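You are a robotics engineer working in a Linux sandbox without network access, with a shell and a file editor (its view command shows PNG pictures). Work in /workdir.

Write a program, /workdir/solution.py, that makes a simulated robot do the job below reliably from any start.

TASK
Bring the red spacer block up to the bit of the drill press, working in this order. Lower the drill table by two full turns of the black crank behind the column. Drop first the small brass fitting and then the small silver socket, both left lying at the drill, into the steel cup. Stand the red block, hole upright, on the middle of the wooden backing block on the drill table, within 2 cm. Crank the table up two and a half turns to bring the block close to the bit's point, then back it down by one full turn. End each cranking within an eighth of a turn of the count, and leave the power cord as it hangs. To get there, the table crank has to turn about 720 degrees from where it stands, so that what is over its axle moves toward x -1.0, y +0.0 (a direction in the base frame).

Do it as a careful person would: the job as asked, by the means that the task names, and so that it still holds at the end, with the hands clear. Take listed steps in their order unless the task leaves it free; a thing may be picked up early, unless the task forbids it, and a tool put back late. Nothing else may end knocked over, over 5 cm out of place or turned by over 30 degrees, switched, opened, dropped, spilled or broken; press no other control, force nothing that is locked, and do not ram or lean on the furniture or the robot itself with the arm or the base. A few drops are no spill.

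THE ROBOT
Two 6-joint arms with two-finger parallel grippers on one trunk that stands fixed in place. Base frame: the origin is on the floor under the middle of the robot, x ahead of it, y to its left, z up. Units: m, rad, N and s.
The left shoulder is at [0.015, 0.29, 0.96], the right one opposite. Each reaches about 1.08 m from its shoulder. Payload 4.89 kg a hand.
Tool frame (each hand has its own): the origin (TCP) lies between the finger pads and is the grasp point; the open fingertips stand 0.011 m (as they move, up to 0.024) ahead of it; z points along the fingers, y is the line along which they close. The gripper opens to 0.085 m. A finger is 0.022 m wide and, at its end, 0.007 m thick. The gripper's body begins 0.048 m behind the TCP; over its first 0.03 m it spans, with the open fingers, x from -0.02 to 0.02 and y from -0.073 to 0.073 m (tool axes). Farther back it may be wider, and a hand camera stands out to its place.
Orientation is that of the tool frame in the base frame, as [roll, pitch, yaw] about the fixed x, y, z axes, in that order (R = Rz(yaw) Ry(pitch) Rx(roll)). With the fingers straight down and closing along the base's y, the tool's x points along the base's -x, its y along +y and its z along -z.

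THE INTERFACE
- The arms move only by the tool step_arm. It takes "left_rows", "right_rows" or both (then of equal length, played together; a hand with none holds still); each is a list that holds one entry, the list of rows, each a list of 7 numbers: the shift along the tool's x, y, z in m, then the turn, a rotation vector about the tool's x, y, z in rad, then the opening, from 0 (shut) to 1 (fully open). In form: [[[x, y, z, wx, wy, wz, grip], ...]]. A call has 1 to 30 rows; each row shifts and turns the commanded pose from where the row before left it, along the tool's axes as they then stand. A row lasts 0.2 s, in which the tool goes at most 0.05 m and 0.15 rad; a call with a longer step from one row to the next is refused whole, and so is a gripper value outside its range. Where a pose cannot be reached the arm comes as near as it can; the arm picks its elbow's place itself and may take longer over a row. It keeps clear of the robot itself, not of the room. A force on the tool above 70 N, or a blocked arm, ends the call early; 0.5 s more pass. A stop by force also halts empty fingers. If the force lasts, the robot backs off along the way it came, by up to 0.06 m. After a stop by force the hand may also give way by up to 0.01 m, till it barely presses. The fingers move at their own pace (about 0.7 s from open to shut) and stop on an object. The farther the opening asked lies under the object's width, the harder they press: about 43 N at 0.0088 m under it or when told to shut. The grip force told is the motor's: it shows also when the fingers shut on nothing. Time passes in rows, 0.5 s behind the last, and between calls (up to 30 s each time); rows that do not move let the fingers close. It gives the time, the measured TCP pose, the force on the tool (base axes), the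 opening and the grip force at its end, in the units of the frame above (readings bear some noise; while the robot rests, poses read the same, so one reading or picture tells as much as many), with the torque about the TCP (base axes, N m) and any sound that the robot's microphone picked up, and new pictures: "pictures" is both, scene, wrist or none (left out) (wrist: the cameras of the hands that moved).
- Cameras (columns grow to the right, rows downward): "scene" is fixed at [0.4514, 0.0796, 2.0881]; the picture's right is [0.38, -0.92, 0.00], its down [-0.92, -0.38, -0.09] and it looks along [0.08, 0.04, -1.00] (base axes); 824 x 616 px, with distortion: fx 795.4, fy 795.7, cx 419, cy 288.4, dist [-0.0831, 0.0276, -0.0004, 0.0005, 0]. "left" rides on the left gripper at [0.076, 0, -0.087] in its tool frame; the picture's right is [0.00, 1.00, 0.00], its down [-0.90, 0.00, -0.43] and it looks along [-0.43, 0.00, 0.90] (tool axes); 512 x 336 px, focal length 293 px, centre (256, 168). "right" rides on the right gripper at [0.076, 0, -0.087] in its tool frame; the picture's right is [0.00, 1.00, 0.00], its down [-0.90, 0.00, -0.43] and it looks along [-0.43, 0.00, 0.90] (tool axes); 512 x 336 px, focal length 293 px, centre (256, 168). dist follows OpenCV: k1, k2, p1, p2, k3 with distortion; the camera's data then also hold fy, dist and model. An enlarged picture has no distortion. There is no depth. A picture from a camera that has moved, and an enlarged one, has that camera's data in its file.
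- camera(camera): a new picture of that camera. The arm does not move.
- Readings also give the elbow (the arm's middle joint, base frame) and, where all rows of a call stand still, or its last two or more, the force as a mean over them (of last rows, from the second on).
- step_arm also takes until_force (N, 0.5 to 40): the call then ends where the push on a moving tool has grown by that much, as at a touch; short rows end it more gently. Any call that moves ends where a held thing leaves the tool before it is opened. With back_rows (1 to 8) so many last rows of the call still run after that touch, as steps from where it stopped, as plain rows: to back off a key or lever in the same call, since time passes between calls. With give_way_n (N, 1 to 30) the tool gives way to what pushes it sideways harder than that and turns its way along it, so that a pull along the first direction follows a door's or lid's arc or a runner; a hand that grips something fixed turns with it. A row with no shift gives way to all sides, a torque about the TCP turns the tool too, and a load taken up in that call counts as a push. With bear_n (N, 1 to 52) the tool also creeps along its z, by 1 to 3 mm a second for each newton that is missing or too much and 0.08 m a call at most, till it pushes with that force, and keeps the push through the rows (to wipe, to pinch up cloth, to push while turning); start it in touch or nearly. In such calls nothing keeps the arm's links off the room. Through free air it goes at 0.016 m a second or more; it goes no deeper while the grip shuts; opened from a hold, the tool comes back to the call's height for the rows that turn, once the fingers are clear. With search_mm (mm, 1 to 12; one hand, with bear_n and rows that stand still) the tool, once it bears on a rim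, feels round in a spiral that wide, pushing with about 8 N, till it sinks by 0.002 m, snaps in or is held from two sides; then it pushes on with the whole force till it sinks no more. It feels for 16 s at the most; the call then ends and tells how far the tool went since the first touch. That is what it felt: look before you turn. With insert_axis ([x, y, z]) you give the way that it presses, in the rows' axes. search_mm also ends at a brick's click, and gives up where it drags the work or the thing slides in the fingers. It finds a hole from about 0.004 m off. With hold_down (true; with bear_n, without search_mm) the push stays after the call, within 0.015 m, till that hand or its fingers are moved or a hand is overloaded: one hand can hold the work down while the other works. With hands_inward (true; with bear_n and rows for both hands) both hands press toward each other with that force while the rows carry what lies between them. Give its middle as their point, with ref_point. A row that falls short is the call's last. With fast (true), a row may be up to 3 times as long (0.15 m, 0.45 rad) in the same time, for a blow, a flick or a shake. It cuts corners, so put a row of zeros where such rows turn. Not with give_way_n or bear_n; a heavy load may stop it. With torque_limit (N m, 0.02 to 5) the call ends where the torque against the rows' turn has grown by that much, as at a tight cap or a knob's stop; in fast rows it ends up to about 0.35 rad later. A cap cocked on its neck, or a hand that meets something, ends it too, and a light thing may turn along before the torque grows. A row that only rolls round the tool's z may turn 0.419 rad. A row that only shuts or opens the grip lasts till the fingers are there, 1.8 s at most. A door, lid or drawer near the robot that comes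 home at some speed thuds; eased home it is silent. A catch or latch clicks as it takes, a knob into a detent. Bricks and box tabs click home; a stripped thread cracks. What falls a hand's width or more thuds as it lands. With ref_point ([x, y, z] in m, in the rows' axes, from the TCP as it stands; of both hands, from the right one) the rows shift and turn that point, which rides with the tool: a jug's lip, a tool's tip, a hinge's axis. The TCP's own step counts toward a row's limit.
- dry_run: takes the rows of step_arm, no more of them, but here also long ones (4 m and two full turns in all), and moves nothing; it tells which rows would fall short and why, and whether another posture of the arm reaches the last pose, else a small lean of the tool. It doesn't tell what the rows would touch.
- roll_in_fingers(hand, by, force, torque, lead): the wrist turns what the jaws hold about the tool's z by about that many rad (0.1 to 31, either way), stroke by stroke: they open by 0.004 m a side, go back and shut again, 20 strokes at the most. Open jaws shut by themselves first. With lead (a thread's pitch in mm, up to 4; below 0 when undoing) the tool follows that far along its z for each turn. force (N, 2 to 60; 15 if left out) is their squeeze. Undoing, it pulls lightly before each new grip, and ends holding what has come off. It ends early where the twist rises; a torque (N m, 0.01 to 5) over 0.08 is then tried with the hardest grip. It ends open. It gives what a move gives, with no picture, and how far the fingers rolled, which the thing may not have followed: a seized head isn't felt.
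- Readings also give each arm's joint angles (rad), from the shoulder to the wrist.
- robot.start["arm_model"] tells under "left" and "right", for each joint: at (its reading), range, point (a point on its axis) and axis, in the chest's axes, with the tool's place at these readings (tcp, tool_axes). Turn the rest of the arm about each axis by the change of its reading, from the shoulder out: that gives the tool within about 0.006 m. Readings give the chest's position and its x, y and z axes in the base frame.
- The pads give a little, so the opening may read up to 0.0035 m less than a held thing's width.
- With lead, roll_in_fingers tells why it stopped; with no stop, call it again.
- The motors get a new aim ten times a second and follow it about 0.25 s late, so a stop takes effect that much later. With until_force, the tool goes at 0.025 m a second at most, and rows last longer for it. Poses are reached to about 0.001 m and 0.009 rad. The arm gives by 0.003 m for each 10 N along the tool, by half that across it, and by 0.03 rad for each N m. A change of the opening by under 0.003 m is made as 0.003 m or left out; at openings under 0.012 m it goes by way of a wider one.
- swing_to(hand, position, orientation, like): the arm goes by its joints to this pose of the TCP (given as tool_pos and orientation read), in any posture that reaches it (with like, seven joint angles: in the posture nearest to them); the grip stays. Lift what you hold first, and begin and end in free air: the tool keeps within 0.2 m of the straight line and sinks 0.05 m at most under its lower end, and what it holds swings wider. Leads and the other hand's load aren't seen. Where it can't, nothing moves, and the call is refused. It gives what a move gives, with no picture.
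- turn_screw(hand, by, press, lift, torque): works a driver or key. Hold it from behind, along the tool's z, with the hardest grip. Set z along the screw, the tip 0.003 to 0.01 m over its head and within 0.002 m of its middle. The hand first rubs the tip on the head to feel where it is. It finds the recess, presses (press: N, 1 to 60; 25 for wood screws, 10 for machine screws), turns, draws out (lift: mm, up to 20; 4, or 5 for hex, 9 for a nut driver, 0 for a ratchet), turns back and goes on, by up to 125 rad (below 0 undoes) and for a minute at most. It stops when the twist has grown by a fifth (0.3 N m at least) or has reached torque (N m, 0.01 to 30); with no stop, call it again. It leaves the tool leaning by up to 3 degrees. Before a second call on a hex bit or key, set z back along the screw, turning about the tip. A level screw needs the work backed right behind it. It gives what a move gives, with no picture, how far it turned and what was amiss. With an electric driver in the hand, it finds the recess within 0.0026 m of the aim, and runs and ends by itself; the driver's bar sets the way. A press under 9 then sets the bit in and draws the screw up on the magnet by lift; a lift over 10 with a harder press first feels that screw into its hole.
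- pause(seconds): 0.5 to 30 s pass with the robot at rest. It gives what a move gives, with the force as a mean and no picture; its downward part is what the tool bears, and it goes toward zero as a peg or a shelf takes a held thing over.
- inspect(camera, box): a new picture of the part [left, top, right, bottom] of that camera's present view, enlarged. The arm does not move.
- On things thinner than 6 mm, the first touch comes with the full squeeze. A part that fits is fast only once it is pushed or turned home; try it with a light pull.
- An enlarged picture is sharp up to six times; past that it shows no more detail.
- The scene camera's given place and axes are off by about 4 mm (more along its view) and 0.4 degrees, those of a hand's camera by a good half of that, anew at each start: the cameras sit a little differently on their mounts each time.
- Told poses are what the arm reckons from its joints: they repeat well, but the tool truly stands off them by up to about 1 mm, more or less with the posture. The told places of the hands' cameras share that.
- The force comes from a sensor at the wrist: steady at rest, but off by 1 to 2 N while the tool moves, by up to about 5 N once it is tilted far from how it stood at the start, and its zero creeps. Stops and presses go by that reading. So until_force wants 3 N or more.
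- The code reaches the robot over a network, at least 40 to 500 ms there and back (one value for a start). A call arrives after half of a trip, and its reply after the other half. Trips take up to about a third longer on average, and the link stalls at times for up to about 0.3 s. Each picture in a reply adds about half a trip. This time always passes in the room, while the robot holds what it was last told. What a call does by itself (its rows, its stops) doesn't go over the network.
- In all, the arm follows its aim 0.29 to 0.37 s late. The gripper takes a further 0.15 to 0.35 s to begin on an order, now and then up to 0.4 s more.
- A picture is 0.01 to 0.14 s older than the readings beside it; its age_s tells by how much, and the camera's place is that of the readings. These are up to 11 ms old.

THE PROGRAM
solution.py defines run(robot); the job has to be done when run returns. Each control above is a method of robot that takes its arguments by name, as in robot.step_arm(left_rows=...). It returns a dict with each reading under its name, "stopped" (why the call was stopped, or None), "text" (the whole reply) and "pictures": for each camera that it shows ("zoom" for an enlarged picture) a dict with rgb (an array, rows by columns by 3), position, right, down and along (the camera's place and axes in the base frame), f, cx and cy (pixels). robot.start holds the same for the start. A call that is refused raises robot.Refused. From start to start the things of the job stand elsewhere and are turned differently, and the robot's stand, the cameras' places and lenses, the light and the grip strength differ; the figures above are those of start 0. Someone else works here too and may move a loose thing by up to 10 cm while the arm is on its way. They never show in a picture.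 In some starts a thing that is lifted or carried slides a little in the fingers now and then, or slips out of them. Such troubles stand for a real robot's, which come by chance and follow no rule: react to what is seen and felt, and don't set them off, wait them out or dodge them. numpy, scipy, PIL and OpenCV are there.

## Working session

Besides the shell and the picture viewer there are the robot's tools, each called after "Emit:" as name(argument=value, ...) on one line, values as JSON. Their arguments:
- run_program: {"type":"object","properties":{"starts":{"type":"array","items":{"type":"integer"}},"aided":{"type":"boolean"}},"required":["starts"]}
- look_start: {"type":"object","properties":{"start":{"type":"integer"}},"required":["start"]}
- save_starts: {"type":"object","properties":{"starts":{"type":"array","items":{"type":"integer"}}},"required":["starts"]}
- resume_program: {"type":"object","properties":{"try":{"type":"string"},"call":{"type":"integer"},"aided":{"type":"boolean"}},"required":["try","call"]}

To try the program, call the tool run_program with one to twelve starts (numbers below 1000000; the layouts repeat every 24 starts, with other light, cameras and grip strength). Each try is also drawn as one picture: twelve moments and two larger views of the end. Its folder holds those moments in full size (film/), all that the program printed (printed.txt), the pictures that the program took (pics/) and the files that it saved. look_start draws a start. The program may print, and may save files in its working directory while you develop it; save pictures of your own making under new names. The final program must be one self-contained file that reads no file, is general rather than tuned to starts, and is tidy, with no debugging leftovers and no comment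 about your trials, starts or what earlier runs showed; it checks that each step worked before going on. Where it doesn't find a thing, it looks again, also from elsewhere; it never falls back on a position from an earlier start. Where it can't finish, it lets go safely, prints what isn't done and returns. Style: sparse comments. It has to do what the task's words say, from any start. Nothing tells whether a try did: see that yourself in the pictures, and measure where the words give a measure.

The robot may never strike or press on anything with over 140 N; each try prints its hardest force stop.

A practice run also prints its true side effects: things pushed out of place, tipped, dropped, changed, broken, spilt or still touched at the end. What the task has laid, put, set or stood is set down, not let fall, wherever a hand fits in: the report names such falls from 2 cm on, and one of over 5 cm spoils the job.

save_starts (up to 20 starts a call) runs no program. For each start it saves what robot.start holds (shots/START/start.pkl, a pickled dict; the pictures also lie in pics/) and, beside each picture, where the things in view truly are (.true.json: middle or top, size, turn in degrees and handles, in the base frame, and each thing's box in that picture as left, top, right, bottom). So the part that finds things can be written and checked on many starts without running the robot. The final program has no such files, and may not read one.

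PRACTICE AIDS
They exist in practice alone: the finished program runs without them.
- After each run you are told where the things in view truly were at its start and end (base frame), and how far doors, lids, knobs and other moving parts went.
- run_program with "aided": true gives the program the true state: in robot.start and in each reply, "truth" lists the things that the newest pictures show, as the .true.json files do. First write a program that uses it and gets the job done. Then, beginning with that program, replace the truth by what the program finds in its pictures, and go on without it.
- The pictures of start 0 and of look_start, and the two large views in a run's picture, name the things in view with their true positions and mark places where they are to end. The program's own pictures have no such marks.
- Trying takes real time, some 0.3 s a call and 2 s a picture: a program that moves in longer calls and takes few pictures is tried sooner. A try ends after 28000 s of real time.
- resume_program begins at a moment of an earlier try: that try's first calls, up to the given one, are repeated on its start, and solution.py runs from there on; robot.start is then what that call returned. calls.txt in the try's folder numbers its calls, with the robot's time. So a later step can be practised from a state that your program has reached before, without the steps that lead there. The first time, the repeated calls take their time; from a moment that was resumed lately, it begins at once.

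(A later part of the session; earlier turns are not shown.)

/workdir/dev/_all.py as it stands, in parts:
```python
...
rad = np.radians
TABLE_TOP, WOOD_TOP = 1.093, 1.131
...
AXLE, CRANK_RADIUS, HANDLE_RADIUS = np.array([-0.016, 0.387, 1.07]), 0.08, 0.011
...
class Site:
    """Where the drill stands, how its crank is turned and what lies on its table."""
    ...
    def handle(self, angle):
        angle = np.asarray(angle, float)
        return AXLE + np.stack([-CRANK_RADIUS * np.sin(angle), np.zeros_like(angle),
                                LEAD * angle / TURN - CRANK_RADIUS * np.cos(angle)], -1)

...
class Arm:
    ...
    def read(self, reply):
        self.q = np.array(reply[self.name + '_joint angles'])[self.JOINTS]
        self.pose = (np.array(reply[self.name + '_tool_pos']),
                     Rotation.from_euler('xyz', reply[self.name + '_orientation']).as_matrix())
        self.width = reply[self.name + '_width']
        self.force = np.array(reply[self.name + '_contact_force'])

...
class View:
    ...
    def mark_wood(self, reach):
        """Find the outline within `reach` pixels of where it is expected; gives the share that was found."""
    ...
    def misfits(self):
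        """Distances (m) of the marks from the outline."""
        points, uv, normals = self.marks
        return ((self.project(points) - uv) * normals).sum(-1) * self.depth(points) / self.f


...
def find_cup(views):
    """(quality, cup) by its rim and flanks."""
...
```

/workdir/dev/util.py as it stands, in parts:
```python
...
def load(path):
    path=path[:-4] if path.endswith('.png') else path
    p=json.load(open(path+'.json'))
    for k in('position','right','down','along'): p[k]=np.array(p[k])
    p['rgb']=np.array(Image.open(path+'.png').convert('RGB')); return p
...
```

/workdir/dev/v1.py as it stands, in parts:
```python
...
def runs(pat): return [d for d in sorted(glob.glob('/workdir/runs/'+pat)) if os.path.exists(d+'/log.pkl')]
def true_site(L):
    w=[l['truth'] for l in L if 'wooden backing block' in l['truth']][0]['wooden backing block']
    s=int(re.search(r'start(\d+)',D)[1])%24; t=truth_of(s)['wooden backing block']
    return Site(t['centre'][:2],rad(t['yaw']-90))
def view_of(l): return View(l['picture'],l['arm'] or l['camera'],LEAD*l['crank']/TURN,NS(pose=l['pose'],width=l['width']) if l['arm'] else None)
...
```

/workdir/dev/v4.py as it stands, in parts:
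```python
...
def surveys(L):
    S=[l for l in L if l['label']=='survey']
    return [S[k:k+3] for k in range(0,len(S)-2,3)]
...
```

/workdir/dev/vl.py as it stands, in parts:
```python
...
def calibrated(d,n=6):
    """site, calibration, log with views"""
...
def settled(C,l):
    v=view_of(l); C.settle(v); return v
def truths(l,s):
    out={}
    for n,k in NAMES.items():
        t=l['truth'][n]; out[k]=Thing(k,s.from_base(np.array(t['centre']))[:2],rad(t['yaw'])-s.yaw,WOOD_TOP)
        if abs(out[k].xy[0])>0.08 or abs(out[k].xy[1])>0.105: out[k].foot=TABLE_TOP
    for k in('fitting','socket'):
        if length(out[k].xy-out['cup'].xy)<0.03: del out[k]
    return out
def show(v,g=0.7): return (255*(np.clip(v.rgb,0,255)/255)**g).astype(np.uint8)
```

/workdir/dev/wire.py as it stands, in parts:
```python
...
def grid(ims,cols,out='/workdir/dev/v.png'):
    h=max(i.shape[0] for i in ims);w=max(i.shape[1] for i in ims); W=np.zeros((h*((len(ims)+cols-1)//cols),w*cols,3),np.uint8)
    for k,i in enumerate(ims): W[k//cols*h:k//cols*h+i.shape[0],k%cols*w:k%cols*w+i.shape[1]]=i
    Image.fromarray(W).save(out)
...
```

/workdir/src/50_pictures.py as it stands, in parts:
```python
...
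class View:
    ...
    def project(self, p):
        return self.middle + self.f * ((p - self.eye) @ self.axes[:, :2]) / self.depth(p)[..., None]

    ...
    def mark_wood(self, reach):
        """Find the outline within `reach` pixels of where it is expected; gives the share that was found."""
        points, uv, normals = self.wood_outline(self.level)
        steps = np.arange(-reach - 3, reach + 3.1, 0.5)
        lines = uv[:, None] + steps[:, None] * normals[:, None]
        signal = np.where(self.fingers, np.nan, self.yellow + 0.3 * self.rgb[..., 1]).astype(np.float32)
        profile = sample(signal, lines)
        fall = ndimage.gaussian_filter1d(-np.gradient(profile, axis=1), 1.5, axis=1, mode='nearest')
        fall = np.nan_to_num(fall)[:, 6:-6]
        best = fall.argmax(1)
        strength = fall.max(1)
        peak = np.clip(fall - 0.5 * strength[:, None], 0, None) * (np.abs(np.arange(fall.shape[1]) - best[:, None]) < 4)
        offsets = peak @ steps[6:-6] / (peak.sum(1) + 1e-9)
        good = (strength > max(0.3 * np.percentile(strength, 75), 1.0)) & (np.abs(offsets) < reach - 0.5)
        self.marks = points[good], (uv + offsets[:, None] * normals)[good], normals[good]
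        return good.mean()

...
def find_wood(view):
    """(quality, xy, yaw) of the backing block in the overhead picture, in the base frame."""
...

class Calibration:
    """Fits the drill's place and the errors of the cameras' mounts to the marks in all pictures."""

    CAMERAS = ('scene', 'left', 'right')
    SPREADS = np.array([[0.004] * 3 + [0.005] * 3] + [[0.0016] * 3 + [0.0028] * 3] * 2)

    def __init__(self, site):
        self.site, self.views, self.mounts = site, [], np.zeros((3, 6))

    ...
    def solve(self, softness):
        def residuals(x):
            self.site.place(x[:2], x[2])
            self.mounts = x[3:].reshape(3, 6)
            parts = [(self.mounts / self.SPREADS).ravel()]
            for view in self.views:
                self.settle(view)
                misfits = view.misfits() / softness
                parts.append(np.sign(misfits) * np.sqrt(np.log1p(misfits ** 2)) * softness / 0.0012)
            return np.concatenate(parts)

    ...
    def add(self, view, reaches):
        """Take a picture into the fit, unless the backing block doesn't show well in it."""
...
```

View /workdir/dev/v.png

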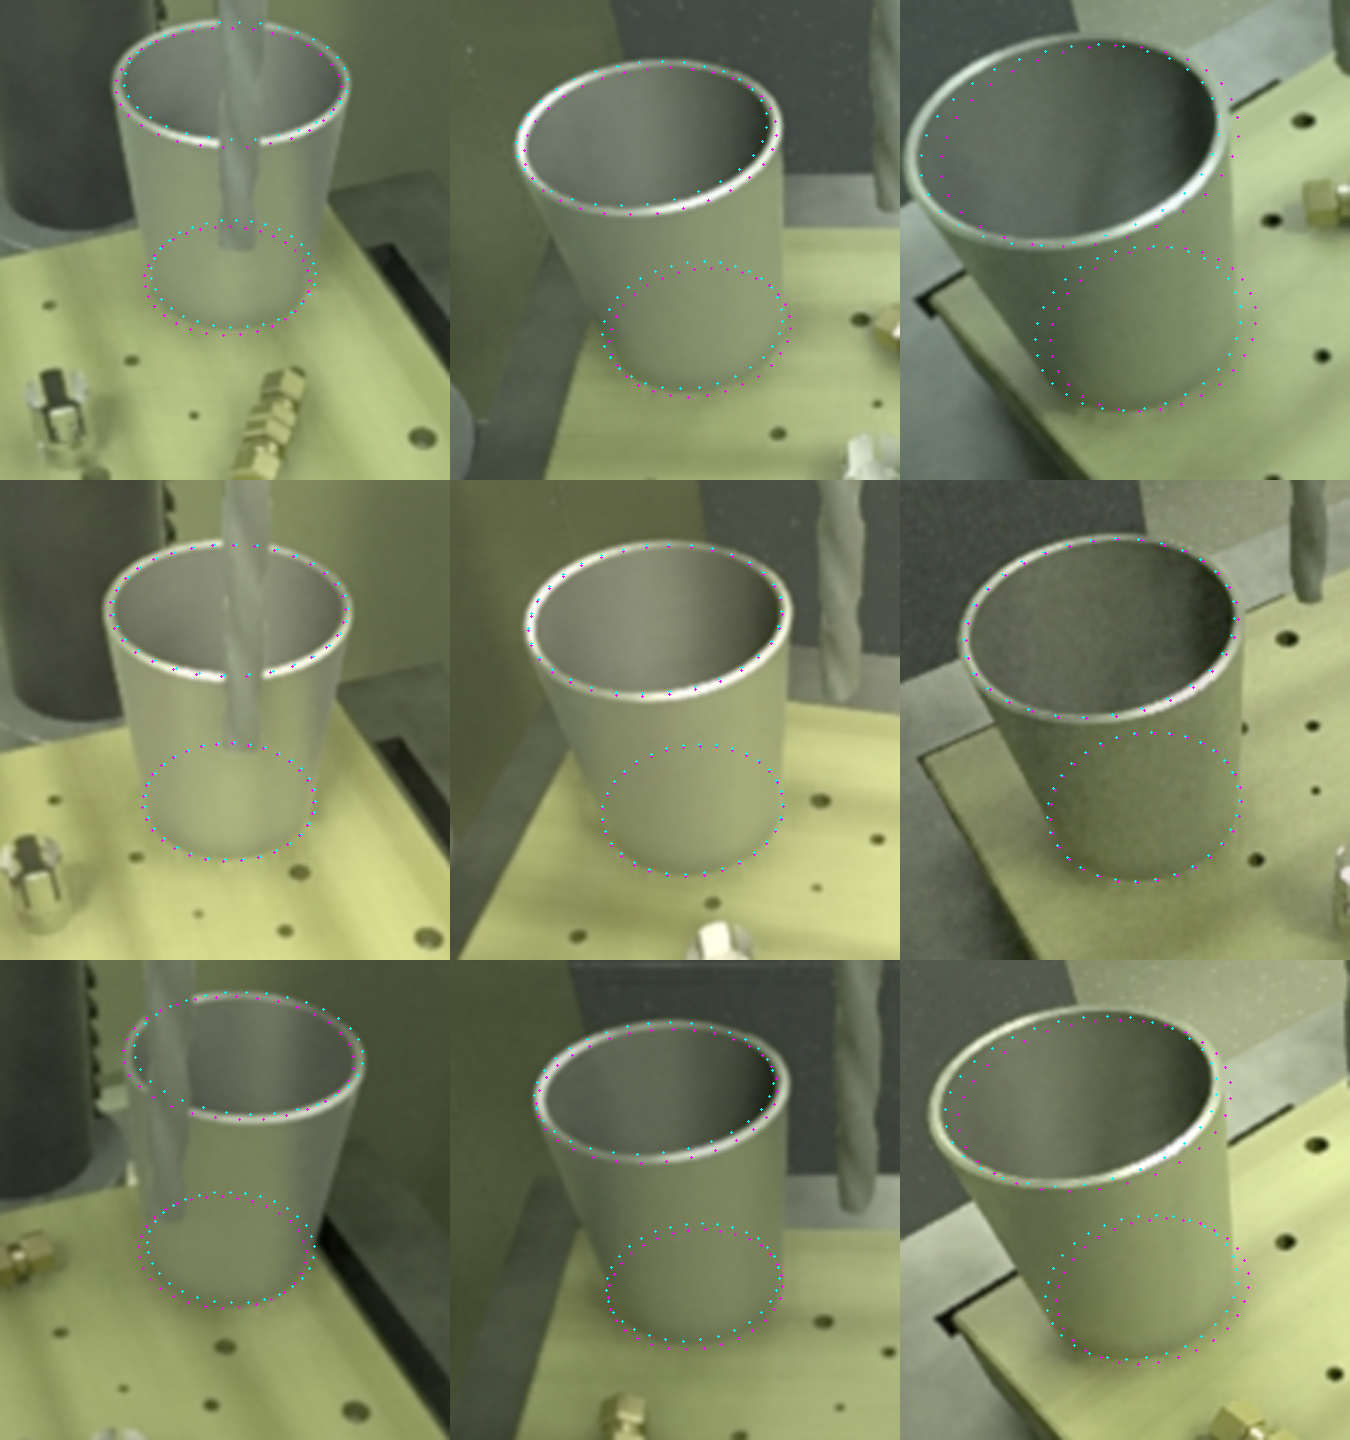

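```bash
cd /workdir; cat > dev/v6.py <<'EOF'
exec(open('/workdir/dev/v4.py').read().split("if __name__")[0])
for d in [runs('012*')[k] for k in(1,3,7)]:
    s,C,L,T=calibrated(d); print(d[-3:],err(s,T),(C.mounts[1:]*1000).round(1))
    for S in surveys(L)[:3]:
      for l in S:
        v=settled(C,l); sh=v.mark_wood(5); m=v.misfits()*1000; th=truths(l,s)
        print('  ',l['arm'],{k:l['picture'][k] for k in l['picture'] if k not in('rgb','position','right','down','along')},'%.2f %.2f %.2f'%(sh,np.median(np.abs(m)),np.percentile(np.abs(m),90)),((find_cup([v])[1].xy-th['cup'].xy)*1000).round(1))
EOF
OMP_NUM_THREADS=1 python3 dev/v6.py
```

```text
196 [0.7 0.5 0.1] [[-1.7 -0.8  1.1 -1.3 -0.5 -0.7]
 [ 1.5  2.7 -2.9 -1.6  1.9  0. ]]
   right {'f': 292.9, 'cx': 256.0, 'cy': 168.0, 'age_s': 0.05} 0.82 0.15 0.49 [1.6 3.5]
   right {'f': 292.9, 'cx': 256.0, 'cy': 168.0, 'age_s': 0.035} 0.69 0.25 0.45 [3.6 2. ]
   left {'f': 292.9, 'cx': 256.0, 'cy': 168.0, 'age_s': 0.025} 0.89 0.40 2.85 [4.6 2.5]
   right {'f': 292.9, 'cx': 256.0, 'cy': 168.0, 'age_s': 0.025} 0.83 0.18 0.66 [2.6 6. ]
   right {'f': 292.9, 'cx': 256.0, 'cy': 168.0, 'age_s': 0.03} 0.72 0.15 0.33 [3.6 2. ]
   left {'f': 292.9, 'cx': 256.0, 'cy': 168.0, 'age_s': 0.029} 0.90 0.38 2.44 [4.6 3. ]
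   right {'f': 292.9, 'cx': 256.0, 'cy': 168.0, 'age_s': 0.043} 0.82 0.20 0.45 [2.1 5.5]
   right {'f': 292.9, 'cx': 256.0, 'cy': 168.0, 'age_s': 0.049} 0.72 0.19 0.58 [2.6 2. ]
   left {'f': 292.9, 'cx': 256.0, 'cy': 168.0, 'age_s': 0.031} 0.90 0.32 2.91 [4.6 2.5]
198 [-0.7 -0.6 -0.2] [[-0.9  0.5 -8.6  0.6 -0.   0.5]
 [ 2.  -2.2 -1.4  2.   1.3 -0.7]]
   right {'f': 292.9, 'cx': 256.0, 'cy': 168.0, 'age_s': 0.043} 0.87 0.11 0.53 [1.5 1.8]
   right {'f': 292.9, 'cx': 256.0, 'cy': 168.0, 'age_s': 0.02} 0.76 0.22 0.79 [1.5 0.3]
   right {'f': 292.9, 'cx': 256.0, 'cy': 168.0, 'age_s': 0.041} 0.86 0.24 2.38 [1.5 0.3]
   right {'f': 292.9, 'cx': 256.0, 'cy': 168.0, 'age_s': 0.023} 0.81 0.19 0.36 [1.5 2.3]
   right {'f': 292.9, 'cx': 256.0, 'cy': 168.0, 'age_s': 0.027} 0.77 0.14 0.49 [2.  0.8]
   left {'f': 292.9, 'cx': 256.0, 'cy': 168.0, 'age_s': 0.046} 0.89 0.32 0.63 [ 2.  -0.7]
   right {'f': 292.9, 'cx': 256.0, 'cy': 168.0, 'age_s': 0.038} 0.81 0.21 0.38 [1.  2.3]
   right {'f': 292.9, 'cx': 256.0, 'cy': 168.0, 'age_s': 0.049} 0.77 0.15 0.67 [2.  0.8]
   left {'f': 292.9, 'cx': 256.0, 'cy': 168.0, 'age_s': 0.036} 0.89 0.29 0.66 [ 1.5 -0.7]
205 [ 0.4 -1.4 -0.1] [[-3.8  0.8 -3.5 -0.1 -1.4 -0.2]
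 [ 1.6  0.6  0.4  2.3 -0.4 -0.2]]
   right {'f': 292.9, 'cx': 256.0, 'cy': 168.0, 'age_s': 0.041} 0.78 0.18 0.37 [ 2. -0.]
   right {'f': 292.9, 'cx': 256.0, 'cy': 168.0, 'age_s': 0.031} 0.72 0.09 0.27 [ 2.  -0.5]
   left {'f': 292.9, 'cx': 256.0, 'cy': 168.0, 'age_s': 0.039} 0.88 0.42 2.37 [5.  1.5]
   right {'f': 292.9, 'cx': 256.0, 'cy': 168.0, 'age_s': 0.031} 0.79 0.22 0.41 [-0.  -3.5]
   right {'f': 292.9, 'cx': 256.0, 'cy': 168.0, 'age_s': 0.024} 0.74 0.11 0.24 [ 1.5 -0.5]
   left {'f': 292.9, 'cx': 256.0, 'cy': 168.0, 'age_s': 0.039} 0.88 0.20 2.62 [5.5 1. ]
   right {'f': 292.9, 'cx': 256.0, 'cy': 168.0, 'age_s': 0.03} 0.79 0.49 0.70 [ 0.5 -2. ]
   right {'f': 292.9, 'cx': 256.0, 'cy': 168.0, 'age_s': 0.038} 0.74 0.09 0.31 [ 1.  -0.5]
   left {'f': 292.9, 'cx': 256.0, 'cy': 168.0, 'age_s': 0.05} 0.88 0.33 2.42 [4.5 2. ]
```

```bash
cd /workdir; python3 - <<'EOF'
p='/workdir/src/50_pictures.py'; s=open(p).read()
s=s.replace("""        self.marks = points[good], (uv""","""        above = self.project(np.c_[points[:, :2], np.full(len(points), WOOD_TOP + self.level)])
        plain = (points[:, 2] > WOOD_TOP + self.level - 0.001) | (((uv - above) * normals).sum(-1) > reach + 5)
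        good &= plain
        self.marks = points[good], (uv""").replace("return good.mean()","return good.sum() / plain.sum()")
s=s.replace("softness / 0.0012)","softness / SIG)")
s=s.replace("class Calibration:","SIG = 0.0012\nclass Calibration:")
open(p,'w').write(s)
EOF
cat > dev/v7.py <<'EOF'
exec(open('/workdir/dev/v4.py').read().split("if __name__")[0])
SIG=float(sys.argv[1]); M=[];E=[];K=[]
for d in runs('012*')+runs('010*'):
    D=d; L=pickle.load(open(D+'/log.pkl','rb')); T=true_site(L)
    if len(surveys(L))<2: continue
    v=view_of([l for l in L if l['camera']=='scene'][0]); q,xy,yaw=find_wood(v); s=Site(xy,yaw); C=Calibration(s)
    for k,l in enumerate([l for l in L if l['label']=='survey'][:6]): C.add(view_of(l),(25,8,3) if k==0 else (8,3))
    pickle.dump((s.origin[:2],s.yaw,C.mounts),open(d+'/calib.pkl','wb'))
    S=surveys(L)[1]; th=truths(S[-1],s); V=[settled(C,l) for l in S]
    K.append((find_cup(V)[1].xy-th['cup'].xy)*1000); E.append(err(s,T)); M+=[m*1000 for m in C.mounts[1:] if m.any()]
for n,a in(('mount',M),('site',E),('cup',K)): print(SIG,n,np.mean(a,0).round(1),np.std(a,0).round(1),np.abs(a).max(0).round(1))
EOF
export OMP_NUM_THREADS=1; python3 dev/v7.py 0.0012 & python3 dev/v7.py 0.003; wait
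```

```text
0.0012 mount [ 0.3 -0.  -1.9  0.6  0.6 -0.3] [1.2 1.4 2.5 1.6 1.2 1. ] [3.1 2.9 7.5 3.4 4.4 3.1]
0.0012 site [-0.1  1.5  0. ] [0.5 5.8 0.2] [ 0.9 24.7  0.4]
0.0012 cup [1.1 0.4] [0.9 1.3] [2.7 2.5]
0.003 mount [ 0.3 -0.2 -1.3  0.4  0.3 -0.1] [1.  1.2 1.6 1.2 1.  0.3] [2.5 2.5 5.3 2.7 2.8 0.8]
0.003 site [-0.   1.6 -0. ] [0.4 5.9 0.2] [ 0.9 25.2  0.5]
0.003 cup [1.2 0.3] [1.  1.5] [3.1 3. ]
```

```bash
cd /workdir; cat > dev/v8.py <<'EOF'
exec(open('/workdir/dev/v4.py').read().split("if __name__")[0])
SIG=0.002
for d in runs(sys.argv[1]):
    D=d; L=pickle.load(open(D+'/log.pkl','rb')); T=true_site(L)
    if not surveys(L): continue
    v=view_of([l for l in L if l['camera']=='scene'][0]); q,xy,yaw=find_wood(v); s=Site(xy,yaw); C=Calibration(s); o=['%.2f'%q,err(s,T)]
    for k,l in enumerate([l for l in L if l['label']=='survey'][:3]): o+=[C.add(view_of(l),(25,8,3) if k==0 else (8,3)),err(s,T)]
    print(d[-3:],*o)
EOF
export OMP_NUM_THREADS=1; python3 dev/v8.py '012*' > dev/o1.txt & python3 dev/v8.py '010*'; wait; cat dev/o1.txt
```

```text
100 0.67 [ 4.9  7.8 -0.7] True [-1.2  0.3  0.2] True [-0.9 -1.   0. ] True [-0.2  0.3  0. ]
105 0.64 [ 0.7 -3.2 -1. ] True [-0.4  5.6  0.2] True [0.  2.1 0.3] True [0.1 1.  0.2]
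107 0.62 [-4.3 -0.8  0.2] True [ 0.  -0.5 -0.5] True [ 2.3  1.  -0.4] True [ 0.4  0.2 -0.4]
108 0.66 [ 9.1 -2.9 -1.2] True [0.3 0.3 0.3] True [ 0.6 -0.2  0.3] True [0.5 0.2 0.3]
t16 0.73 [-5.  14.  -1.1] True [ 1.3  0.9 -0. ] True [ 1.2 -0.8 -0.1] True [ 0.9 -0.8 -0.1]
t22 0.82 [ 0.8 -6.7  0.2] True [-0.5  3.   0.2] True [ 1.3  0.4 -0. ] True [0.  0.6 0.1]
t23 0.58 [-9.6  0.4 -1.2] True [ 2.2 -0.2 -0.2] True [-0.7 -0.5 -0.2] True [-0.8 -0.2 -0.2]
rt3 0.78 [  3.3 -12.4  -1.8] True [-0.3 -0.4 -0.1] True [ 0.2  0.4 -0. ] True [-0.2 -0.3 -0. ]
193 0.68 [ 3.9 -1.  -0.9] True [ 0.4 -1.   0.2] True [0.2 0.3 0.2] True [-0.1  0.5  0.3]
196 0.70 [11.5 -4.7 -1.3] True [-0.1  4.9  0.1] True [0.7 0.8 0.1] True [0.6 0.8 0. ]
197 0.78 [ 2.6  8.4 -1.5] True [-1.   1.5  0.1] True [ 0.4 -0.7  0.1] True [ 0.6 -0.6  0. ]
198 0.71 [ 4.1  6.9 -1. ] True [-3.5 -1.2 -0.2] True [-1.2 -0.4 -0.3] True [-0.8 -0.3 -0.3]
200 0.59 [10.9 -5.   1. ] True [0.3 1.3 0.1] True [0.2 0.4 0.1] True [-0.5  0.6  0.2]
201 0.65 [ 4.5 14.4  0.1] True [ 0.1 23.6  0.1] True [-0.3 22.3  0.1] False [-0.3 22.3  0.1]
204 0.67 [ 3.6 -0.6 -0.6] True [-0.2  2.4  0.4] True [ 0.4 -0.2  0.3] True [0.8 0.2 0.3]
205 0.79 [ 3.3  3.3 -0.7] True [-1.1 -1.2 -0.1] True [ 0.3 -1.3 -0.2] True [ 0.2 -1.3 -0.1]
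207 0.74 [15.4 -5.2 -1.7] True [-1.3  4.1  0.1] True [-0.2  1.3 -0. ] True [-0.2  0.7 -0.1]
208 0.79 [-1.   4.6 -1.3] True [ 2.8  1.  -0. ] True [-0.1  0.6 -0. ] True [-0.1  0.6 -0. ]
210 0.82 [ 0.5 -7.7 -1.3] True [-0.6  3.4  0. ] True [ 0.3 -0.2  0.1] True [-0.8  0.2  0.1]
215 0.58 [ 9.5  4.1 -0.1] True [ 2.8  0.7 -0.1] True [-0.4 -0.1 -0.2] True [-0.7  0.2 -0.1]
```

```bash
cd /workdir; cat > dev/v9.py <<'EOF'
exec(open('/workdir/dev/vl.py').read())
ims=[]
for d in ['012_start193','012_start215','012_start208']:
    s,C,L,T=calibrated('/workdir/runs/'+d)
    for l in [l for l in L if l['label']=='crank'][:4]:
        v=settled(C,l); im=show(v,0.6).copy(); t=l['truth']['table crank']; a=rad(t.get('angle',0))
        if not ims: print(t)
        h=s.handle(l['crank'])
        for p in v.project(np.array([h*(1,0,1)+(0,y,0) for y in(0.325,0.36,0.40)]+[AXLE*(1,0,1)+(0,y,v.level) for y in(0.28,0.326)])): cv2.circle(im,p.round().astype(int).tolist(),2,(255,0,255),-1)
        ims.append(im)
grid(ims,4)
EOF
OMP_NUM_THREADS=1 python3 dev/v9.py
```

```text
{'name': 'table crank', 'centre': [0.654, 0.305, 1.013], 'handles': [[0.654, 0.325, 0.99]], 'moves': 'turns', 'axis': [0.0, 1.0, 0.0], 'pivot': [0.654, 0.283, 1.07], 'now': -0.0, 'shut_open': [-2160.0, 720.0]}
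```

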